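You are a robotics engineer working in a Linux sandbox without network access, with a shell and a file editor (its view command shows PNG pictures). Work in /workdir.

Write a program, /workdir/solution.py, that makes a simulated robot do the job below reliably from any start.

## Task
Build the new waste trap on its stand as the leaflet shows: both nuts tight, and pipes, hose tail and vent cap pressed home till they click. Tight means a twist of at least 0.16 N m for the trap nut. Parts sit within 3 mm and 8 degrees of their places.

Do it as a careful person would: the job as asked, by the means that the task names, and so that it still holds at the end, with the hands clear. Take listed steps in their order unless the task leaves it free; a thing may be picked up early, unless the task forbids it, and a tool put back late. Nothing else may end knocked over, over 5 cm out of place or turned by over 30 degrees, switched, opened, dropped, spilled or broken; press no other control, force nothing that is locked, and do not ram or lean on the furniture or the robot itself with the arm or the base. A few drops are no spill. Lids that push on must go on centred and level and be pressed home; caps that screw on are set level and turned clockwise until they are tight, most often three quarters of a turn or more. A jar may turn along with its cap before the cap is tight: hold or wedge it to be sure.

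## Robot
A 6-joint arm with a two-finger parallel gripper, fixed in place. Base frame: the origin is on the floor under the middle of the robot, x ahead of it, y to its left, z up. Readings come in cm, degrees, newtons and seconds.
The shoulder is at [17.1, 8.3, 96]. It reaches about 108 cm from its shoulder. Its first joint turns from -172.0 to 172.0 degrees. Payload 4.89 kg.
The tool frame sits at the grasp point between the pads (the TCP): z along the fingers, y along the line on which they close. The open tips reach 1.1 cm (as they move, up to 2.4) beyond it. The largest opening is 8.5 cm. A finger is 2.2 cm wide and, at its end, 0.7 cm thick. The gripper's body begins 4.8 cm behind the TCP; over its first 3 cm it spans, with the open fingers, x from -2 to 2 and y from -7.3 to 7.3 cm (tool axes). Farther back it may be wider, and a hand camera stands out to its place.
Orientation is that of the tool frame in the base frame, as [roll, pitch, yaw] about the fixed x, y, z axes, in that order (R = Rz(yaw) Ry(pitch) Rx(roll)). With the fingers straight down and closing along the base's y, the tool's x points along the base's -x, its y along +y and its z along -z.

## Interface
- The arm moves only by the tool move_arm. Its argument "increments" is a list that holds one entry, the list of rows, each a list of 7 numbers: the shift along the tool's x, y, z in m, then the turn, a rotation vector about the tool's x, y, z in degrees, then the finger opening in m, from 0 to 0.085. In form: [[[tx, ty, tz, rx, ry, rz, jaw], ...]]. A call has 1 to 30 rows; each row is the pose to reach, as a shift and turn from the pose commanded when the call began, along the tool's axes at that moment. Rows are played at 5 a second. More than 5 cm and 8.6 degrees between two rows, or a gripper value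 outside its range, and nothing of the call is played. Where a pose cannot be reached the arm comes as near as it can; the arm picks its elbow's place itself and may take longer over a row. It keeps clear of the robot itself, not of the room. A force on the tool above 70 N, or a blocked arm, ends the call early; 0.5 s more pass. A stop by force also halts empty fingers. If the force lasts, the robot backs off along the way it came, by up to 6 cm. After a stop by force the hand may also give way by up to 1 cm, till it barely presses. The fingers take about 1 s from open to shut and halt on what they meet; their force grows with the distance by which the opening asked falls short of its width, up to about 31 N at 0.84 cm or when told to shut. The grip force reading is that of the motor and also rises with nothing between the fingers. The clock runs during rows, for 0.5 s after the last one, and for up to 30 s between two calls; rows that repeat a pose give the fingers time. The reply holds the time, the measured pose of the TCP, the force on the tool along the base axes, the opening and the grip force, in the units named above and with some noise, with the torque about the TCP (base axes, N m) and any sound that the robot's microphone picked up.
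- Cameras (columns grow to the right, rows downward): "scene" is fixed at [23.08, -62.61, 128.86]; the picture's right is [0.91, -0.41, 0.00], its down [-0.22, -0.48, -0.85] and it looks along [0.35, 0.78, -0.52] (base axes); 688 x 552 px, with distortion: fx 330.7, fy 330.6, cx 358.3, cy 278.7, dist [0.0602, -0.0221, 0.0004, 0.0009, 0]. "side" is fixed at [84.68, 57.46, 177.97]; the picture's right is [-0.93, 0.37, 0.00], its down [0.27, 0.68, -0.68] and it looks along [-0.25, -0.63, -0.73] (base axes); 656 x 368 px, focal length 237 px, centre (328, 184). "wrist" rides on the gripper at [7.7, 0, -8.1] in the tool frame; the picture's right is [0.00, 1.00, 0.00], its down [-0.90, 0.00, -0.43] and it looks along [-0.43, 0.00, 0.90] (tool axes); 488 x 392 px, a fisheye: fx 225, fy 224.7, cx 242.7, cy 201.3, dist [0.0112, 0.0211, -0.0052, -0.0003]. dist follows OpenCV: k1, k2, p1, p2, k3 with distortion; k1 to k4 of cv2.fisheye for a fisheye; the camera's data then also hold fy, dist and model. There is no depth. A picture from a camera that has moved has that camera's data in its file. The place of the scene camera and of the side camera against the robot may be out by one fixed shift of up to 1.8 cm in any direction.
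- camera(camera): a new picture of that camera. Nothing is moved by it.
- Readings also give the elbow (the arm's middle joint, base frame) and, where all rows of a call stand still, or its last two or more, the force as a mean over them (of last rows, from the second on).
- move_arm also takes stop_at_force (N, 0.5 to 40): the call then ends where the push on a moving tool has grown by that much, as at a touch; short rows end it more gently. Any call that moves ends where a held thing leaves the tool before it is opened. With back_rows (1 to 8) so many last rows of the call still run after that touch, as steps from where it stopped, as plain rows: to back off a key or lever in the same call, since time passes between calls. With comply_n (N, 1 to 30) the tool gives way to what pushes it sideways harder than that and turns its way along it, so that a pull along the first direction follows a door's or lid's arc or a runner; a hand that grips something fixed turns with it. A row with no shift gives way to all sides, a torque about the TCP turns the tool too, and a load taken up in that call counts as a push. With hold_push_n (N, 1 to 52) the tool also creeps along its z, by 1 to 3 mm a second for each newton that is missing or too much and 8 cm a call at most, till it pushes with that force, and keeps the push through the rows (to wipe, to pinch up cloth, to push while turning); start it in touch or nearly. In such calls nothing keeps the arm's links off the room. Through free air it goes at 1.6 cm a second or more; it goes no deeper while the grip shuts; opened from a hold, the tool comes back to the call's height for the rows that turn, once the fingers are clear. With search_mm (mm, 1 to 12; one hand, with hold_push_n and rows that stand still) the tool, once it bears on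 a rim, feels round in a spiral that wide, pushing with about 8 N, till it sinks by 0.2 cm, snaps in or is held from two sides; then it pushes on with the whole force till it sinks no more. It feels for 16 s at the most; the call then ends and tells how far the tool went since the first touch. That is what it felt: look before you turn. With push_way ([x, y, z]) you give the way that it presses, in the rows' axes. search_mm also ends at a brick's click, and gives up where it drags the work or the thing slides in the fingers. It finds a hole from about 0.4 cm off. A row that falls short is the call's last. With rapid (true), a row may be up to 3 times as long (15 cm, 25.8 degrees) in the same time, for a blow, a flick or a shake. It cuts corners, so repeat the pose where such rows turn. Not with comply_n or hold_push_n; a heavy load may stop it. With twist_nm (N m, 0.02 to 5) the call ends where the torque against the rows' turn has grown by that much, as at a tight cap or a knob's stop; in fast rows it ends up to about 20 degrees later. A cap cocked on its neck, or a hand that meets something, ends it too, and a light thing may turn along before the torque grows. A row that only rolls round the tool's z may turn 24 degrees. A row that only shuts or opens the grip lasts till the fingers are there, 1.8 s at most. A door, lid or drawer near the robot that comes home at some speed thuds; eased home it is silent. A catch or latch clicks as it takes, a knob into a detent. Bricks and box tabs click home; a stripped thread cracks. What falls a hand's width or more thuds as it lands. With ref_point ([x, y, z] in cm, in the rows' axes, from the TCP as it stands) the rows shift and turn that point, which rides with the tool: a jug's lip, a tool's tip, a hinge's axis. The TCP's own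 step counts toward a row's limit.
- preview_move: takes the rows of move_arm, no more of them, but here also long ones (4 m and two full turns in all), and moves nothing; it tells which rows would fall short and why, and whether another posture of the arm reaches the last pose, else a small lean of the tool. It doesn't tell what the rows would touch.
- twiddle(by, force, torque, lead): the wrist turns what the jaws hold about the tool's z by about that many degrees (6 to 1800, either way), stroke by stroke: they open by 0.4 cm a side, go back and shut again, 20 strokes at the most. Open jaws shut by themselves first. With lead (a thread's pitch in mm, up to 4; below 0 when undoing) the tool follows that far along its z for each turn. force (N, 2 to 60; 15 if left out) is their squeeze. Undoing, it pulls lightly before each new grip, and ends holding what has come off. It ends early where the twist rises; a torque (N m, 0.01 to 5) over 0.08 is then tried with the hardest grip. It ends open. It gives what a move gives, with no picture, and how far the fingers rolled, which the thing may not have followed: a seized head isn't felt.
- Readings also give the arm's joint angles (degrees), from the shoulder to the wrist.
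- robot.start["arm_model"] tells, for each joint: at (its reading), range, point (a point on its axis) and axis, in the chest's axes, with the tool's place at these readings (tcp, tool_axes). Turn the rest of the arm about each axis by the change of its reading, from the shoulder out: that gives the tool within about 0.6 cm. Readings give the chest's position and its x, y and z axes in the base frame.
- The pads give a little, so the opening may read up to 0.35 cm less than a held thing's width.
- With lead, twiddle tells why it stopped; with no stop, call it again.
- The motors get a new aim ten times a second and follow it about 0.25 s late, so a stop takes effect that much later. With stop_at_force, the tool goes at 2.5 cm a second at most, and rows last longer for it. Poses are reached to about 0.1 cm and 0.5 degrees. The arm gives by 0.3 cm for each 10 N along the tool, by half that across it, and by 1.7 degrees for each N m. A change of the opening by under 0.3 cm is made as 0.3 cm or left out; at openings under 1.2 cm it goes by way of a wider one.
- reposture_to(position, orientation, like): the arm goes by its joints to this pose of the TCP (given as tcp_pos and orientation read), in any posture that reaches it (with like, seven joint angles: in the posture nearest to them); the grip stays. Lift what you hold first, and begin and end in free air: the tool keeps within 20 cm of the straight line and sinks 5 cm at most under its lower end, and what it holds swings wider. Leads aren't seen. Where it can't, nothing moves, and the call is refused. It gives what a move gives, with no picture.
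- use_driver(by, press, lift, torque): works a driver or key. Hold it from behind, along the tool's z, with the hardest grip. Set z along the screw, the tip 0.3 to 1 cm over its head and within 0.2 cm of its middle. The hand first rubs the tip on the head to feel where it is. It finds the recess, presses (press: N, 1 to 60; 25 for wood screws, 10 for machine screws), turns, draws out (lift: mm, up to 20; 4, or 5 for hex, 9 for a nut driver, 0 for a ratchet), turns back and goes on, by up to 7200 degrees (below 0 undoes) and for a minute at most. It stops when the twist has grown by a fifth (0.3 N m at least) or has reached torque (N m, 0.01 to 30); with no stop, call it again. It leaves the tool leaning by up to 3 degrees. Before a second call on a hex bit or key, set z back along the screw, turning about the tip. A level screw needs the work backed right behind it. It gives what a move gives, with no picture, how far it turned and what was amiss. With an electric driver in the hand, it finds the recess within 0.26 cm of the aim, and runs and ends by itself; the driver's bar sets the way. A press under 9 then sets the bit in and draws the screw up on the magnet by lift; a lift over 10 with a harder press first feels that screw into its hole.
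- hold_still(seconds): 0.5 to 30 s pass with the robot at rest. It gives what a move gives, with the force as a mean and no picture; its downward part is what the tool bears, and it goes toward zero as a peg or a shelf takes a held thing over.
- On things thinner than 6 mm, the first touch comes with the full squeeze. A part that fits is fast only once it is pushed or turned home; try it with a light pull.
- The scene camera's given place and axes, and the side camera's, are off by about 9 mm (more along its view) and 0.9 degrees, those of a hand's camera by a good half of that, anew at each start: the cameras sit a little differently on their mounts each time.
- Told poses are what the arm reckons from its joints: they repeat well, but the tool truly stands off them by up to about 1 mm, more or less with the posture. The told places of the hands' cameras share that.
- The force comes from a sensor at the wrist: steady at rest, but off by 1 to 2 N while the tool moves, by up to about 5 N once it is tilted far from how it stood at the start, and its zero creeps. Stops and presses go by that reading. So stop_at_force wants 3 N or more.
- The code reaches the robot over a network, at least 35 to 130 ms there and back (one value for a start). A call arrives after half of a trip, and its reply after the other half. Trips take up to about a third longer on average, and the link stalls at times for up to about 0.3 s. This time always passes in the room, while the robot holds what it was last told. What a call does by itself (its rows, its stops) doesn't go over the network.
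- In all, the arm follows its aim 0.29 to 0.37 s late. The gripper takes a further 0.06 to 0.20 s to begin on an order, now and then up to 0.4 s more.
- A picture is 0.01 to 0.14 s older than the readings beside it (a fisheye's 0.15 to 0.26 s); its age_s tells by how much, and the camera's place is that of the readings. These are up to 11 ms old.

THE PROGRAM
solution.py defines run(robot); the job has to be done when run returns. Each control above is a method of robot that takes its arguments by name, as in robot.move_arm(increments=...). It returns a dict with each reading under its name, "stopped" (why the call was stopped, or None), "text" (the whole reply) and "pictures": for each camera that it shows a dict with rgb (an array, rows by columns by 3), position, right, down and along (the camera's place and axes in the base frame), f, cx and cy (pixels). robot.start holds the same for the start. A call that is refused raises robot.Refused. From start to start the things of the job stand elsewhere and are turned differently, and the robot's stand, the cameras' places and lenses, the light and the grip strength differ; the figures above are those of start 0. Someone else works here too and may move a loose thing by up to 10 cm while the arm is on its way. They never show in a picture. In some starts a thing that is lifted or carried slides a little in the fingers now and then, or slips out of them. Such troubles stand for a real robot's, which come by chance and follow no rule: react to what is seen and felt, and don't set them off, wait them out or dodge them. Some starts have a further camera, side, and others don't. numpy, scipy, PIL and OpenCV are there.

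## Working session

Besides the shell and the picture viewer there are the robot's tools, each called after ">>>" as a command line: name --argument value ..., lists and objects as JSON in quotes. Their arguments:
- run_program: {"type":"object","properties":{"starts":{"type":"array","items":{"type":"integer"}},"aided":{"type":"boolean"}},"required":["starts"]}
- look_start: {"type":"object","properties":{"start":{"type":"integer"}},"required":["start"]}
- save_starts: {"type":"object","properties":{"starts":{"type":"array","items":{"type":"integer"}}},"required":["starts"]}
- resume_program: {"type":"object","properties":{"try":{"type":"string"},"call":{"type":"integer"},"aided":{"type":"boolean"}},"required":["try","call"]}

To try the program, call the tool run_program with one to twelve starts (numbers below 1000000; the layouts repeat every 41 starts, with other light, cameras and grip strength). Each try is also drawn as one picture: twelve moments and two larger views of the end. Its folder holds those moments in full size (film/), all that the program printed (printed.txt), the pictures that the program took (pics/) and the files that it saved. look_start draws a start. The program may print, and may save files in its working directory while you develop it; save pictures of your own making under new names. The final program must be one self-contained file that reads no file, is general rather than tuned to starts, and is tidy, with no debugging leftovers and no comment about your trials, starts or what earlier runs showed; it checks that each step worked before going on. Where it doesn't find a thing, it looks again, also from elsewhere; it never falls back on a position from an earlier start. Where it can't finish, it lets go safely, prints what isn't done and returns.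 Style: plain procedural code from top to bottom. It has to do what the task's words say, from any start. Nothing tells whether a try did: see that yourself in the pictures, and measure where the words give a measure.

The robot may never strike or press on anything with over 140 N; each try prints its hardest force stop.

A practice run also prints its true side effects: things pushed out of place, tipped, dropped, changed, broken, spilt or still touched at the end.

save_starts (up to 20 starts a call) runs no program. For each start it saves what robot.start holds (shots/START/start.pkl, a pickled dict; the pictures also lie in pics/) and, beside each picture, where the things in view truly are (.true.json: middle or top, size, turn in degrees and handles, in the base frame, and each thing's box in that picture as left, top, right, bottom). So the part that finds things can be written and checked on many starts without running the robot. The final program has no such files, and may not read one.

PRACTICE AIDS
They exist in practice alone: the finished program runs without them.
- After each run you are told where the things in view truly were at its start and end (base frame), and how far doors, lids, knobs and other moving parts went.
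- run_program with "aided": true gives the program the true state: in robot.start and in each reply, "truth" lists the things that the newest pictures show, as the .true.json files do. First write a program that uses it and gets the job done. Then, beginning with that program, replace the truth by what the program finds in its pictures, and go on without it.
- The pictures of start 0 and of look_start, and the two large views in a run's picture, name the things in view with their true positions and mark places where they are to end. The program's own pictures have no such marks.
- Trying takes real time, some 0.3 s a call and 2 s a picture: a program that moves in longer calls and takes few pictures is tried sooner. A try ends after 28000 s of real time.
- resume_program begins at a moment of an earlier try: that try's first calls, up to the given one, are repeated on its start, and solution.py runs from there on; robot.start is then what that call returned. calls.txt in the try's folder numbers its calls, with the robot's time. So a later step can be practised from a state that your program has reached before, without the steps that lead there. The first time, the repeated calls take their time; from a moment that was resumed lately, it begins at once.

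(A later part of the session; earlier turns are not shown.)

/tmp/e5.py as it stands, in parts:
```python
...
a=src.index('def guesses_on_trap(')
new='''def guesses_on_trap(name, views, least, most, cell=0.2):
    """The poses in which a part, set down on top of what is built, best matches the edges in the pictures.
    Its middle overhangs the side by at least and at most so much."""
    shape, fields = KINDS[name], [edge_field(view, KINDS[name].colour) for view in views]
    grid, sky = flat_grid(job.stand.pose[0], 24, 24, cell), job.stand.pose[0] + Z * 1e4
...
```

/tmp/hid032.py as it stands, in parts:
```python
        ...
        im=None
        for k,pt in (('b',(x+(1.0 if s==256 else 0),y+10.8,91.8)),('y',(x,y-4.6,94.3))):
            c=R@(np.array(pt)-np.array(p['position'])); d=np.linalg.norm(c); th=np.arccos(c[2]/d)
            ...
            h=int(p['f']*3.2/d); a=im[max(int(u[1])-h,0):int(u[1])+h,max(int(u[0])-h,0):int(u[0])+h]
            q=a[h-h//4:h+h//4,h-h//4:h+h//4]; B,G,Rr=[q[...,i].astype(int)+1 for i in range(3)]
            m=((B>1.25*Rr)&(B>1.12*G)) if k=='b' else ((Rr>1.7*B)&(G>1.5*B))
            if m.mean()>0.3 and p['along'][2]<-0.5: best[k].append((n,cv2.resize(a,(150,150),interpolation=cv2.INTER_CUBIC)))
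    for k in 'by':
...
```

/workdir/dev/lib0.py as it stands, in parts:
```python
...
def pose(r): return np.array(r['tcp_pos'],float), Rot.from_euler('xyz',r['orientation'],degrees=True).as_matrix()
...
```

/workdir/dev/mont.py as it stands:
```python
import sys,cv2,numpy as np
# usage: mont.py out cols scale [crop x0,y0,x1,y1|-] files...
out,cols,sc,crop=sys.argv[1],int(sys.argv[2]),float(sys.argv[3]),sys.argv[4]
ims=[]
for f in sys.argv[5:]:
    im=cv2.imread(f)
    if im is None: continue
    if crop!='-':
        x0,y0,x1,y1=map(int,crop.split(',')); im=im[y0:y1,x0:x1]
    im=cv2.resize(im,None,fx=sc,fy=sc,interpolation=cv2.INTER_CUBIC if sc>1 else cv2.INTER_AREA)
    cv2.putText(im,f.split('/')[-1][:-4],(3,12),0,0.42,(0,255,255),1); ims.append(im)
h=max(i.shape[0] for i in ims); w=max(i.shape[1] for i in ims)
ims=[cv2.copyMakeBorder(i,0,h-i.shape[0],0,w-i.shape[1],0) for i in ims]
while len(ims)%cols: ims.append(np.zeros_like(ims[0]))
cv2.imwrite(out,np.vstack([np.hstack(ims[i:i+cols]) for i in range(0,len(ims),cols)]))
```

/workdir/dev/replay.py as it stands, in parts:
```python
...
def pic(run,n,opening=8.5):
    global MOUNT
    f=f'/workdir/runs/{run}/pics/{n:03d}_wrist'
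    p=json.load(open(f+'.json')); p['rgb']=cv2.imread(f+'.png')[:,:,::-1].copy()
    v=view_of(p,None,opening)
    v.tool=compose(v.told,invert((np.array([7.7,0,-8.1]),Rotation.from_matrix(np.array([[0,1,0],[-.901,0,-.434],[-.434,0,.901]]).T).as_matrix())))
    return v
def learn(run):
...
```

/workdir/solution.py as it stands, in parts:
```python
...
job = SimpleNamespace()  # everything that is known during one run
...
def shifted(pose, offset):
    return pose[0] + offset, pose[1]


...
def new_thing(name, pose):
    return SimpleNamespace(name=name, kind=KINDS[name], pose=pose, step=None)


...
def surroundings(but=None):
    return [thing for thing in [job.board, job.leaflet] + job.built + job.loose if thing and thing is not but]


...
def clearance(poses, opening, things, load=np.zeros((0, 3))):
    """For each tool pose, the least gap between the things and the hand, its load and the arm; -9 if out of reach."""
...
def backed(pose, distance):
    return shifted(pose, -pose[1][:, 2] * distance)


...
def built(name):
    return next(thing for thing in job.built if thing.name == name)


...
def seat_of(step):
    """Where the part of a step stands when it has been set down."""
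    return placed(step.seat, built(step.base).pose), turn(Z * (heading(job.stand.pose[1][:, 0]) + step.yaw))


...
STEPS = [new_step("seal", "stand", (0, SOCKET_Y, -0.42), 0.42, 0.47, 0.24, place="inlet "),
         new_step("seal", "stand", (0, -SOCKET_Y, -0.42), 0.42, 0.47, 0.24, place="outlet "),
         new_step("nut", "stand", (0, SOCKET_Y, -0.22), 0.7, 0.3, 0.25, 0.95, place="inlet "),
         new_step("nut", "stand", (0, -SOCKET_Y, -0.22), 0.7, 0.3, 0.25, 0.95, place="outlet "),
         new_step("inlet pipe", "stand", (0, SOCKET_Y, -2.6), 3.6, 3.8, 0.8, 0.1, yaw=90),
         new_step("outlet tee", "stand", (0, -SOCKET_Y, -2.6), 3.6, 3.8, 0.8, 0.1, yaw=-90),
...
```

```bash
cd /workdir && cmp solution.py /tmp/final032.py && sed -n '/^def hand_/,/^def strain/p' solution.py | head -120; sed -n '/^def best_goal/,/^def plan_grasp/p' solution.py; sed -n 183,190p solution.py
```

```text
def hand_balls(opening):
    """The hand and its camera as balls (x, y, z, radius) in the tool frame."""
    half, tip = opening / 2, fingertip(opening)
    crank = np.arctan2(3.7, 4.4) - np.arcsin((half - 0.57) / 5.75) - 0.12
    knuckle, elbow = (half + 2.55, tip - 5.1), (3.06 + 3.17 * np.cos(crank), -8.35 + 3.17 * np.sin(crank))
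    links = [((half + 0.8, tip - 4.1), knuckle, 0.7, 0.7), (knuckle, elbow, 0.7, 0.7), (elbow, (3.06, -8.35), 0.7, 0.7),
             ((1.32, -7.75), (half + 0.75, tip - 4.45), 1.35, 0.65), ((2.2, -8.4), (2.2, -9), 0.9, 2.3)]
    balls = [(*point, 0) for point in pad_points(opening)]
    for a, b, width, radius in links:
        count = int(np.hypot(*np.subtract(a, b)) / 0.9) + 2
        balls += [(x, side * y, z, radius) for y, z in np.linspace(a, b, count)
                  for x in np.linspace(-width, width, 3 if width > 1 else 2) for side in (1, -1)]
    balls += [(x, y, -6, 1.1) for x in (-1, 1) for y in (-2, -1, 0, 1, 2)]
    balls += [(0, 0, -z, 4.1) for z in (11.5, 13.5, 15.5, 17.5)] + [(0, 0, -z, 4.6) for z in (20, 22, 24.5, 27)]
    balls += [(-4.7, 0, -z, 1.6) for z in (8.2, 9.6, 11)] + [(5, 0, -12.2, 1.2), (6.5, 0, -11.6, 1.2)]
    return np.array(balls + [(8.6, 0, -9.7, 2.3)])


# ---------------------------------------------------------------- the arm

def measure_arm(start):
    model = start["arm_model"]
    point = np.array(model["point"]) + start["chest position"]
    axis = np.array(model["axis"])
    tcp = np.array(model["tcp"]) + start["chest position"]
    job.arm = SimpleNamespace(
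        base=point[0], side=(point[6] - point[0]) @ axis[1],
        upper=np.linalg.norm(np.cross(point[3] - point[1], axis[1])),
        fore=np.linalg.norm(np.cross(point[4] - point[3], axis[1])),
        knuckle=(point[4] - point[6]) @ axis[5], hand=(tcp - point[5]) @ axis[6])


def posture(pose):
    """Base angle, wrist roll and the joints' places for a tool pose; None where the arm cannot go."""
    arm, along = job.arm, pose[1][:, 2]
    wrist = pose[0] - along * arm.hand
    out = wrist - arm.base
    if np.hypot(*out[:2]) < 28:
        return None
    base_angle = heading(out) - np.degrees(np.arcsin(arm.side / np.hypot(*out[:2])))
    ahead, across = level(base_angle), level(base_angle + 90)
    if abs(across @ along) > 0.87:
        return None
    link = unit(np.cross(across, along))
    knuckle = wrist + link * arm.knuckle
    reach = np.array([(knuckle - arm.base) @ ahead, knuckle[2] - arm.base[2]])
    span = np.linalg.norm(reach)
    roll = np.degrees(np.arctan2(np.cross(link, pose[1][:, 0]) @ along, link @ pose[1][:, 0]))
    if not 24 < span < arm.upper + arm.fore - 0.2 or (reach[0] < 30 and reach[1] < -5):
        return None
    rise = np.arctan2(reach[1], reach[0]) + np.arccos(
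        (arm.upper ** 2 + span ** 2 - arm.fore ** 2) / (2 * arm.upper * span))
    elbow = arm.base + arm.upper * (ahead * np.cos(rise) + Z * np.sin(rise))
    return SimpleNamespace(base_angle=base_angle, roll=roll, wrist=wrist, knuckle=knuckle, elbow=elbow,
                           along=along, link=link, across=across, spare=arm.upper + arm.fore - span)


def reachable(pose, spare=0.8):
    joints = posture(pose)
    return joints is not None and abs(joints.roll) < 168 and joints.spare > spare


def lean_and_spin(pose):
    """Splits an orientation into a lean off the vertical and a spin that keeps the wrist roll in range."""
    lean = swing(-Z, pose[1][:, 2])
    spin = heading((turn(-lean) @ pose[1] @ DOWN)[:, 0])
    joints = posture(pose)
    if joints is not None:
        spin += 360 * np.round((joints.base_angle - joints.roll - spin) / 360)
    return lean, spin


def leg(a, b, step=4.5):
    """Poses along a straight line from a to b, one for each row."""
    (lean_a, spin_a), (lean_b, spin_b) = lean_and_spin(a), lean_and_spin(b)
    sweep = np.linalg.norm(lean_b - lean_a) + abs(spin_b - spin_a)
    count = int(np.ceil(max(np.linalg.norm(b[0] - a[0]) / step, sweep / 8, 1)))
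    return [(a[0] + t * (b[0] - a[0]),
             turn(lean_a + t * (lean_b - lean_a)) @ turn(Z * (spin_a + t * (spin_b - spin_a))) @ DOWN)
            for t in np.arange(1, count + 1) / count]


def listen(reply):
    """Keeps count of the joints that are heard to click home or to come undone."""
    sounds = " ".join(line for line in reply["text"].splitlines() if line.startswith("heard"))
    job.snaps += sounds.count("snap")
    job.clicks += sounds.count("snap") - sounds.count("pop")
    job.in_doubt |= "pop" in sounds
    return reply


def note(reply):
    job.pose = (np.array(reply["tcp_pos"], float),
                Rotation.from_euler("xyz", reply["orientation"], degrees=True).as_matrix())
    job.width = reply["grip_width"]
    job.force = np.array(reply["wrist_force"], float)
    if job.held:
        job.held.pose = compose(job.pose, job.hold)
    return listen(reply)


def came_free(reply):
    return "left the tool" in str(reply["stopped"])


def check_hold(reply):
    """Notices when the held part has slipped out; it is then to be looked for below the hand."""
    if came_free(reply):
        note(job.robot.hold_still(seconds=1))
    if job.width < min(0.35 * job.grip_width, 0.4):
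        part, job.held = job.held, None
        part.pose = shifted(part.pose, Z * (job.board.pose[0][2] + 1.5 - middle_of(part)[2]))
        raise Trouble(f"the {part.name} slipped out of the fingers")


def play(rows, **options):
    """Plays rows of (shift in cm, turn in degrees) along the tool's axes with the present jaw order."""
    rows = [[*(float(v) / 100 for v in row[:3]), *(float(v) for v in row[3:]), job.jaw / 100] for row in rows]
    reply = note(job.robot.move_arm(increments=[rows], **options))
    if job.held:
def best_goal(part, grasp, widths, step, start):
    """The best of a step's goals for a part held in this grasp, as (cost, pose of the part), or None."""
    goals = [(cost, goal, compose(goal, grasp)) for cost, goal in step.goals(part, grasp)]
    things, options = surroundings(but=part), []
    for opening, lift, back in ((widths[0], step.drop, 0), (widths[1], step.drop, 0), (widths[1], step.drop, 5),
                                (widths[0], step.mouth + 1, 0), (widths[0], step.mouth + 4, 0)):
        gaps = clearance([backed(shifted(tool, Z * lift), back) for _, _, tool in goals], opening, things)
        goals = [(cost + strain(backed(shifted(tool, Z * lift), back), gap) / 3, goal, tool)
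                 for (cost, goal, tool), gap in zip(goals, gaps) if gap > 0.12]
    for cost, goal, tool in goals:
        eye, spot = placed(CAMERA, shifted(tool, Z * step.mouth)), goal[0] + Z * (step.mouth + 0.5)
        blocked = ray_lengths(eye, unit(spot + spokes(Z, 6) - eye), solid_of(things)) < np.linalg.norm(spot - eye) - 2
        options.append((cost + blocked.mean() + abs(lean_and_spin(tool)[1] - lean_and_spin(start)[1]) / 900, goal))
    return min(options, key=lambda option: option[0], default=None)


def plan_grasp(part, step, pitch=15):
                grips=[(0, 2.1, 5.72, 0)], endwise=True),
    "inlet pipe": kind("plain", [tube(0, 7.8, 1.7, 1.9), tube(7.8, 8.6, 1.7, 2.6),
                                tube(1.8, 6.2, 0, 0.91, (0, 0, 4.77), (1, 0, 0.126)),
                                tube(5.4, 7.95, 0.7, 1.1, (RISER_X, 0, 0))],
                       tilts=(0, 45, 65, 85, 97), rolls=(78, -78), grips=[(7.8, 8.6, 5.2, 0), (0, 7.8, 3.8, 0)]),
    "outlet tee": kind("plain", [tube(0, 4.55, 1.6, 1.9), tube(4.55, 8.8, 0, 2.1), tube(8.8, 10.6, 1.07, 1.4),
                                tube(1.5, 5.2, 1.6, 1.85, (0, 0, 6.8), X)], [tube(8.7, 9.2, 0, 1.2)],
                       tilts=(0, 70, 90, 105), rolls=(88, -88),
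```

```bash
cd /workdir && sed -n '/^def clearance/,/^def viewpoints/p' solution.py; sed -n '/^def new_step/,/^def steps_left/p' solution.py;  sed -n '/^def plan_grasp/,/^# ----/p' solution.py | head -50; cat > /tmp/st256c.py <<'E'
exec(open('/workdir/dev/replay.py').read())
run='032_start256'
learn(run)
st=job.stand
job.loose=[]
for step in STEPS[:8]:
    p=new_thing(step.name, shifted(seat_of(step), -Z*step.sinks)); p.step=step; job.built.append(p)
tool=pic(run,459).tool
for op in (2.85,3.5,3.9,4.25,4.9,5.5):
    print(op, clearance([backed(tool,b) for b in (0,1,2,3,4,5)], op, surroundings()).round(2))
print([ (p.name,p.pose[0].round(2)) for p in job.built])
E
timeout 300 python3 /tmp/st256c.py
```

```text
def clearance(poses, opening, things, load=np.zeros((0, 3))):
    """For each tool pose, the least gap between the things and the hand, its load and the arm; -9 if out of reach."""
    hand = np.vstack([hand_balls(round(opening, 1)), np.pad(load, ((0, 0), (0, 1)))])
    gaps, within = np.full(len(poses), -9.0), [k for k, pose in enumerate(poses) if reachable(pose)]
    if within:
        balls = np.array([np.vstack([np.column_stack([placed(hand[:, :3], poses[k]), hand[:, 3]]),
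                                     arm_balls(posture(poses[k]))]) for k in within])
        gaps[within] = (distance_to(balls[..., :3], things) - balls[..., 3]).min(1)
    return gaps


def backed(pose, distance):
    return shifted(pose, -pose[1][:, 2] * distance)


def outward(point):
    return unit((point - job.arm.base) * [1, 1, 0])


def perch(pose, height, upright):
    """The pose raised to a height, if asked with the fingers straight down, and drawn in till it is within reach."""
    pose = (np.array([*pose[0][:2], max(pose[0][2], height)]),
            turn(Z * lean_and_spin(pose)[1]) @ DOWN if upright else pose[1])
    options = [shifted(pose, -outward(pose[0]) * pull) for pull in (0, 2, 4, 7, 10, 14, 19, -4, -8)]
    return next((option for option in options if reachable(option)), pose)


def is_clear(route, margin, gaps_at):
    """Whether straight lines through the poses keep a margin from everything; near the two ends less will do."""
    poses, ends = [pose for a, b in zip(route, route[1:]) for pose in leg(a, b, 2)], [route[0], route[-1]]
    if not all(reachable(pose) for pose in poses):
        return False
    away = np.array([[np.linalg.norm(pose[0] - end[0]) for end in ends] for pose in poses])
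    needed = np.minimum((np.maximum(gaps_at(ends), -1) + margin * 0.07 * away).min(1) - 0.1, margin)
    return (gaps_at(poses) >= needed).all()


def way_out(pose, gaps_at):
    """The pose itself or, if something hangs over it, one close by from which the hand can rise."""
    options = [pose, backed(pose, 8)] + [shifted(pose, level(azimuth) * 8) for azimuth in range(0, 360, 45)]
    return next((option for option in options
                 if is_clear([pose, option, perch(option, BENCH_HEIGHT + 30, False)], 0.7, gaps_at)), pose)


def detours(start, goal, gaps_at):
    """Lists of poses to pass on the way, the lowest first."""
    if np.linalg.norm(goal[0] - start[0]) < 14:
        yield []
    first, last = way_out(start, gaps_at), way_out(goal, gaps_at)
    for upright, height in itertools.product((False, True), job.board.pose[0][2] + np.arange(13, 42, 4)):
        inner = [perch(first, height, True), perch(last, height, True)] * upright
        yield [first, perch(first, height, False), *inner, perch(last, height, False), last]


def find_route(start, goal, opening, things, load=np.zeros((0, 3))):
    """Poses to go through in straight lines so that nothing is touched, or None."""
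    gaps_at = functools.partial(clearance, opening=opening, things=things, load=load)
    return next((route + [goal] for margin in (2.2, 0.7) for route in detours(start, goal, gaps_at)
                 if is_clear([start, *route, goal], margin, gaps_at)), None)


def viewpoints(spot, count, but=None, berth=0.0):
def new_step(name, base, seat, mouth, pads_above, drop, sinks=0.0, yaw=0, place=""):
    """seat is the part's place in the frame of its base; it first meets something at the height mouth over that,
    may be let go at the height drop and sinks further as it is screwed or pressed home.
    The pads must keep above the height pads_above on the part."""
    def goals(part, grasp):
        origin, rot = seat_of(step)
        if part.kind.rolls:
            return [((by != 0) * (0.4 + abs(by) / 300), (origin, turn(Z * by) @ rot)) for by in range(-120, 121, 20)]
        return [(0, (origin, turn(Z * by) @ rot)) for by in range(0, 360, 15)]

    step = SimpleNamespace(name=name, base=base, seat=np.array(seat), mouth=mouth, pads_above=pads_above, drop=drop,
                           sinks=sinks, yaw=yaw, goals=goals, title=place + name)
    return step


STEPS = [new_step("seal", "stand", (0, SOCKET_Y, -0.42), 0.42, 0.47, 0.24, place="inlet "),
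         new_step("seal", "stand", (0, -SOCKET_Y, -0.42), 0.42, 0.47, 0.24, place="outlet "),
         new_step("nut", "stand", (0, SOCKET_Y, -0.22), 0.7, 0.3, 0.25, 0.95, place="inlet "),
         new_step("nut", "stand", (0, -SOCKET_Y, -0.22), 0.7, 0.3, 0.25, 0.95, place="outlet "),
         new_step("inlet pipe", "stand", (0, SOCKET_Y, -2.6), 3.6, 3.8, 0.8, 0.1, yaw=90),
         new_step("outlet tee", "stand", (0, -SOCKET_Y, -2.6), 3.6, 3.8, 0.8, 0.1, yaw=-90),
         new_step("check valve", "inlet pipe", (RISER_X, 0, 6.42), 1.5, 1.0, 0.7),
         new_step("vent float", "outlet tee", (0, 0, 9.2), 1.4, 1.0, 0.6),
         new_step("hose tail", "inlet pipe", (RISER_X, 0, 6.92), 2.2, 0.1, 0.5, 0.1),
         new_step("vent cap", "outlet tee", (0, 0, 9.3), 2.3, 0.1, 0.55, 0.13),
         new_step("gasket", "inlet pipe", (0, 0, 8.6), 0, 0.22, 0.25),
         new_step("bowl", "inlet pipe", (0, 0, 7.22), 2.18, 0.5, 0.55),
         new_step("strainer", "bowl", (0, 0, 2.42), 2.2, 2.3, 0.55)]


def steps_left():
def plan_grasp(part, step, pitch=15):
    """The best way to take a part for a step: its pose as it is to be taken, the grasp and the two jaw widths."""
    twins = [part] + [end_for_end(part)] * part.kind.even
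    tries = [(cost + 0.4 * (room < 1), twin, rot, grip, min(grip[2] + room, 8.5)) for twin in twins
             for cost, rot, grip in ways_to_grip(twin, pitch) for room in (1.5, 0.7)[:1 + (grip[2] < 7.8)]]
    things, best = surroundings(but=part), SimpleNamespace(cost=np.inf)
    near = [thing for thing in things if distance_to(middle_of(part)[None], [thing])[0] < 12]
    for cost, twin, rot, grip, opening in sorted(tries, key=lambda entry: entry[0]):
        if cost > best.cost - 0.3:
            break
        within = reachable(backed((middle_of(part), twin.pose[1] @ rot), 4))
        pads = within and place_pads(twin, grip, rot, opening, step, near)
        if not pads or cost + pads[0] > best.cost:
            continue
        grasp, tool = pads[1], compose(twin.pose, pads[1])
        gaps = np.append(clearance([backed(tool, back) for back in (0, 2, 4, 6)], opening, things),
                         clearance([tool, shifted(tool, Z * 4)], grip[2], things))
        links = hand_balls(round(grip[2], 1))[len(pad_points(1)):]
        if gaps.min() < 0.12 or (tube_distance(placed(links[:, :3], grasp), part.kind.solid) < links[:, 3] + 0.2).any():
            continue
        cost += pads[0] + strain(tool, gaps[1:4].min())
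        cost += 3 * sum(alike(tool, miss, *limits) for miss in job.misses for limits in ((2.5, 25), (1, 8)))
        goal = cost < best.cost and best_goal(part, grasp, (grip[2], opening), step, tool)
        if goal and cost + goal[0] < best.cost:
            best = SimpleNamespace(cost=cost + goal[0], pose=twin.pose, grasp=grasp, widths=(grip[2], opening))
    return best if best.cost < np.inf else None


def aside_goals(part, grasp):
    """Poses in which a held part could be put down on a free spot of the board: best upright, but a pipe lying."""
    spots = flat_grid(np.zeros(3), 10, 36, 2).reshape(-1, 3)
    room = distance_to(placed(spots + Z * 0.6, job.board.pose), surroundings(but=part)[1:])
    room = np.minimum(room, tube_distance(spots, KINDS["board"].solid))
    merit, goals = np.minimum(room, 11) - 0.15 * np.abs(spots[:, 0] + 2) - 0.03 * np.abs(spots[:, 1]), []
    azimuth = heading(grasp[1][:, 2]) if abs(grasp[1][2, 1]) > 0.7 else heading(grasp[1][:, 1]) - 90
    for _ in range(3):
        spot = spots[merit.argmax()]
        merit[np.linalg.norm(spots - spot, axis=1) < 12] = -np.inf
        for tilt, yaw in itertools.product((0, 30, -30, 60, -60, 90, -90, 135, -135, 180), range(0, 360, 45)):
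            rot = turn(Z * yaw) @ turn(Y * tilt) @ turn(Z * -azimuth)
            points = part.kind.points @ rot.T
            origin = placed(spot, job.board.pose) - (rot @ part.kind.middle) * [1, 1, 0] - Z * points[:, 2].min()
            if (rot @ grasp[1])[2, 2] < -0.25 and distance_to(points + origin + Z, surroundings(but=part)).min() > 0.9:
                goals.append((abs(abs(tilt) - 90) / 30 if part.kind.rolls else abs(tilt) / 15, (origin, rot)))
    return goals


ASIDE = SimpleNamespace(goals=aside_goals, mouth=0, pads_above=-9, drop=0.2)


next picture 42
2.85 [-0.61 -0.38 -0.16  0.06  0.19  0.41]
3.5 [-0.57 -0.19 -0.15  0.07  0.2   0.42]
3.9 [-0.4  -0.17 -0.12  0.05  0.21  0.43]
4.25 [-0.26 -0.13 -0.08 -0.    0.22  0.44]
4.9 [-0.11 -0.03 -0.03  0.02  0.24  0.54]
5.5 [-0.02  0.02 -0.01  0.05  0.29  0.77]
[('stand', array([68.1 ,  1.05, 85.97])), ('seal', array([68.1 ,  5.65, 85.55])), ('seal', array([68.1 , -3.55, 85.55])), ('nut', array([68.1 ,  5.65, 84.8 ])), ('nut', array([68.1 , -3.55, 84.8 ])), ('inlet pipe', array([68.1 ,  5.65, 83.27])), ('outlet tee', array([68.1 , -3.55, 83.27])), ('check valve', array([68.1 , 11.85, 89.69])), ('vent float', array([68.1 , -3.55, 92.47]))]
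```

```bash
cd /workdir && python3 - <<'E'
s=open('/tmp/hid032.py').read()
s=s.replace("(('b',(x+(1.0 if s==256 else 0),y+10.8,91.8)),('y',(x,y-4.6,94.3)))","(('b',(x-(0.8 if s==256 else 0),y+4.6,86.3)),('y',(x-(0.8 if s==256 else 0),y-4.6,86.3)))")
s=s.replace("q=a[h-h//4:h+h//4,h-h//4:h+h//4];","q=a;")
s=s.replace("m=((B>1.25*Rr)&(B>1.12*G)) if k=='b' else ((Rr>1.7*B)&(G>1.5*B))","m=(Rr>1.7*G)&(Rr>1.7*B)&(Rr>60)")
s=s.replace("m.mean()>0.3 ","m.mean()>0.08 ").replace("3.2/d","3.8/d")
open('/tmp/seal032.py','w').write(s)
E
python3 /tmp/seal032.py; python3 dev/mont.py /tmp/f2.png 2 0.62 - runs/032_start248/film.png runs/032_start255/film.png
```

```text
(no output)
```

View /tmp/hid.png

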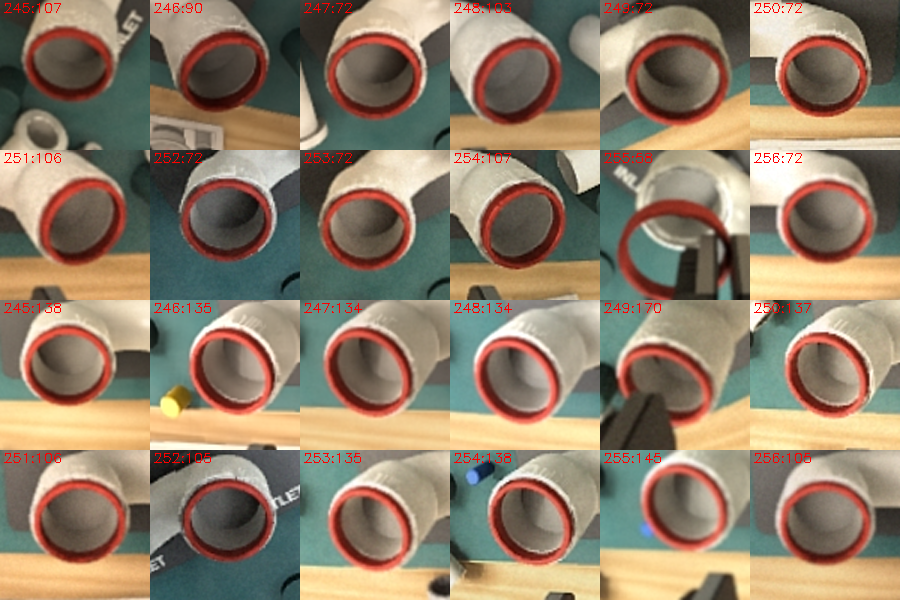

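View /tmp/f2.png

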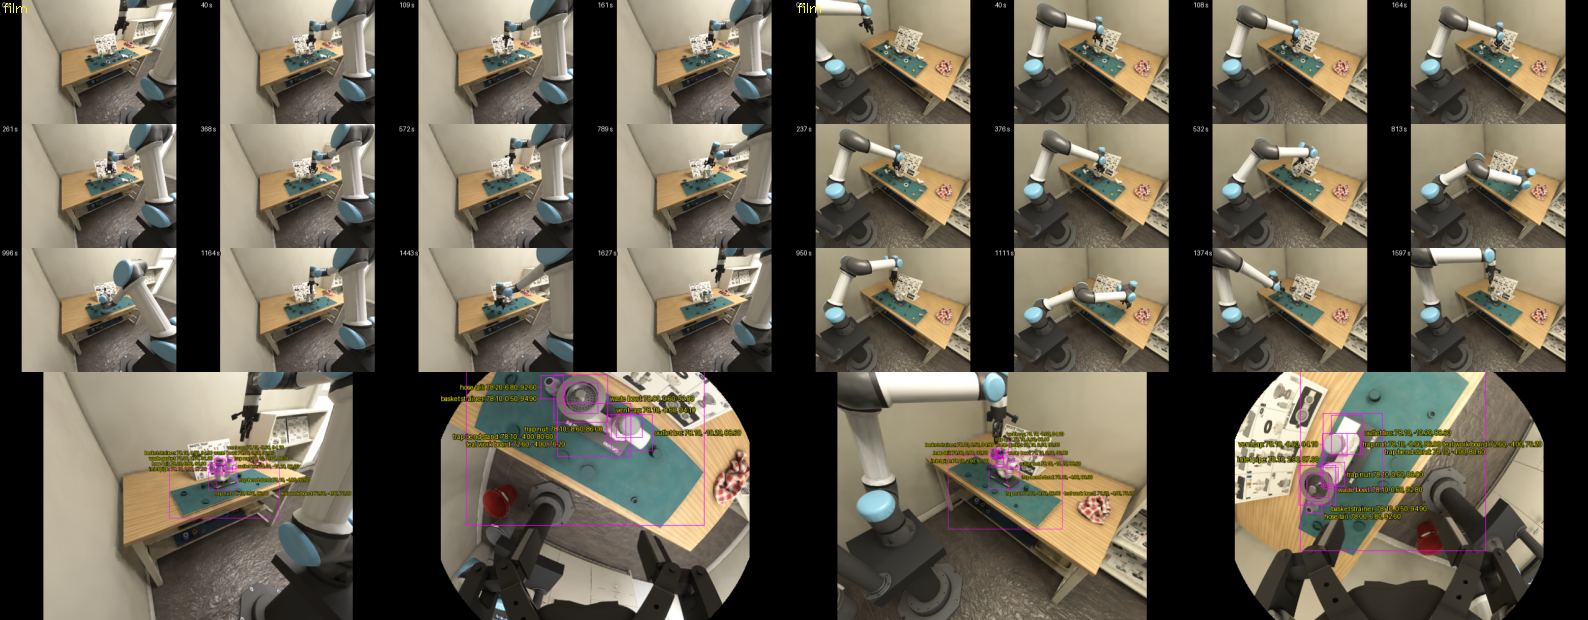

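```bash
cd /workdir && a=$(ls runs/032_start255/pics/*_wrist.png | awk -F/ '{n=substr($NF,1,3)+0; if(n>=60&&n<=110)print}' | awk 'NR%3==0' | head -6); b=$(ls runs/032_start248/pics/*_wrist.png | awk -F/ '{n=substr($NF,1,3)+0; if(n>=560&&n<=705)print}' | awk 'NR%2==0'| head -24); python3 dev/mont.py /tmp/m3.png 6 0.5 - $a $b; cmp solution.py runs/032_start245/solution.py && echo same
```

```text
same
```

View /tmp/m3.png

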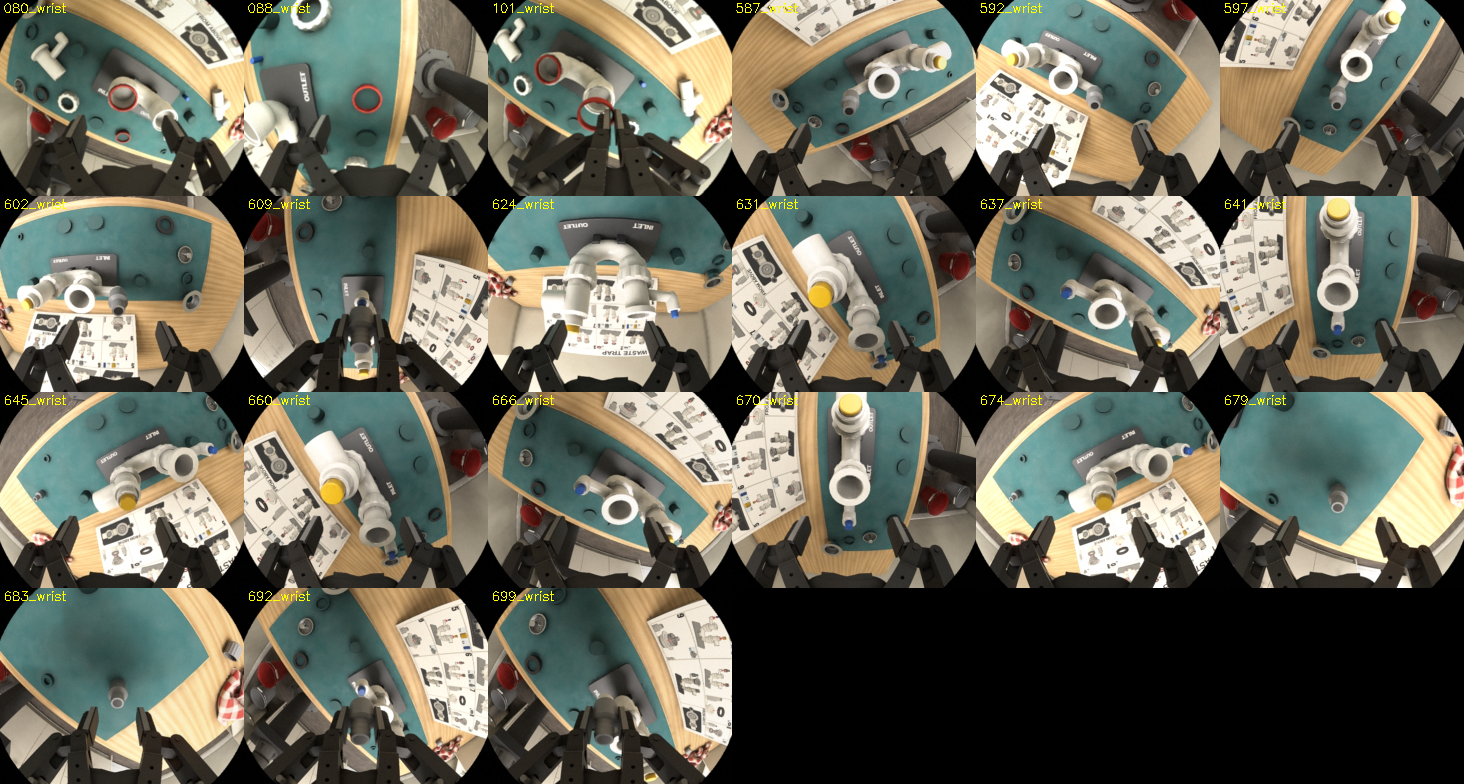

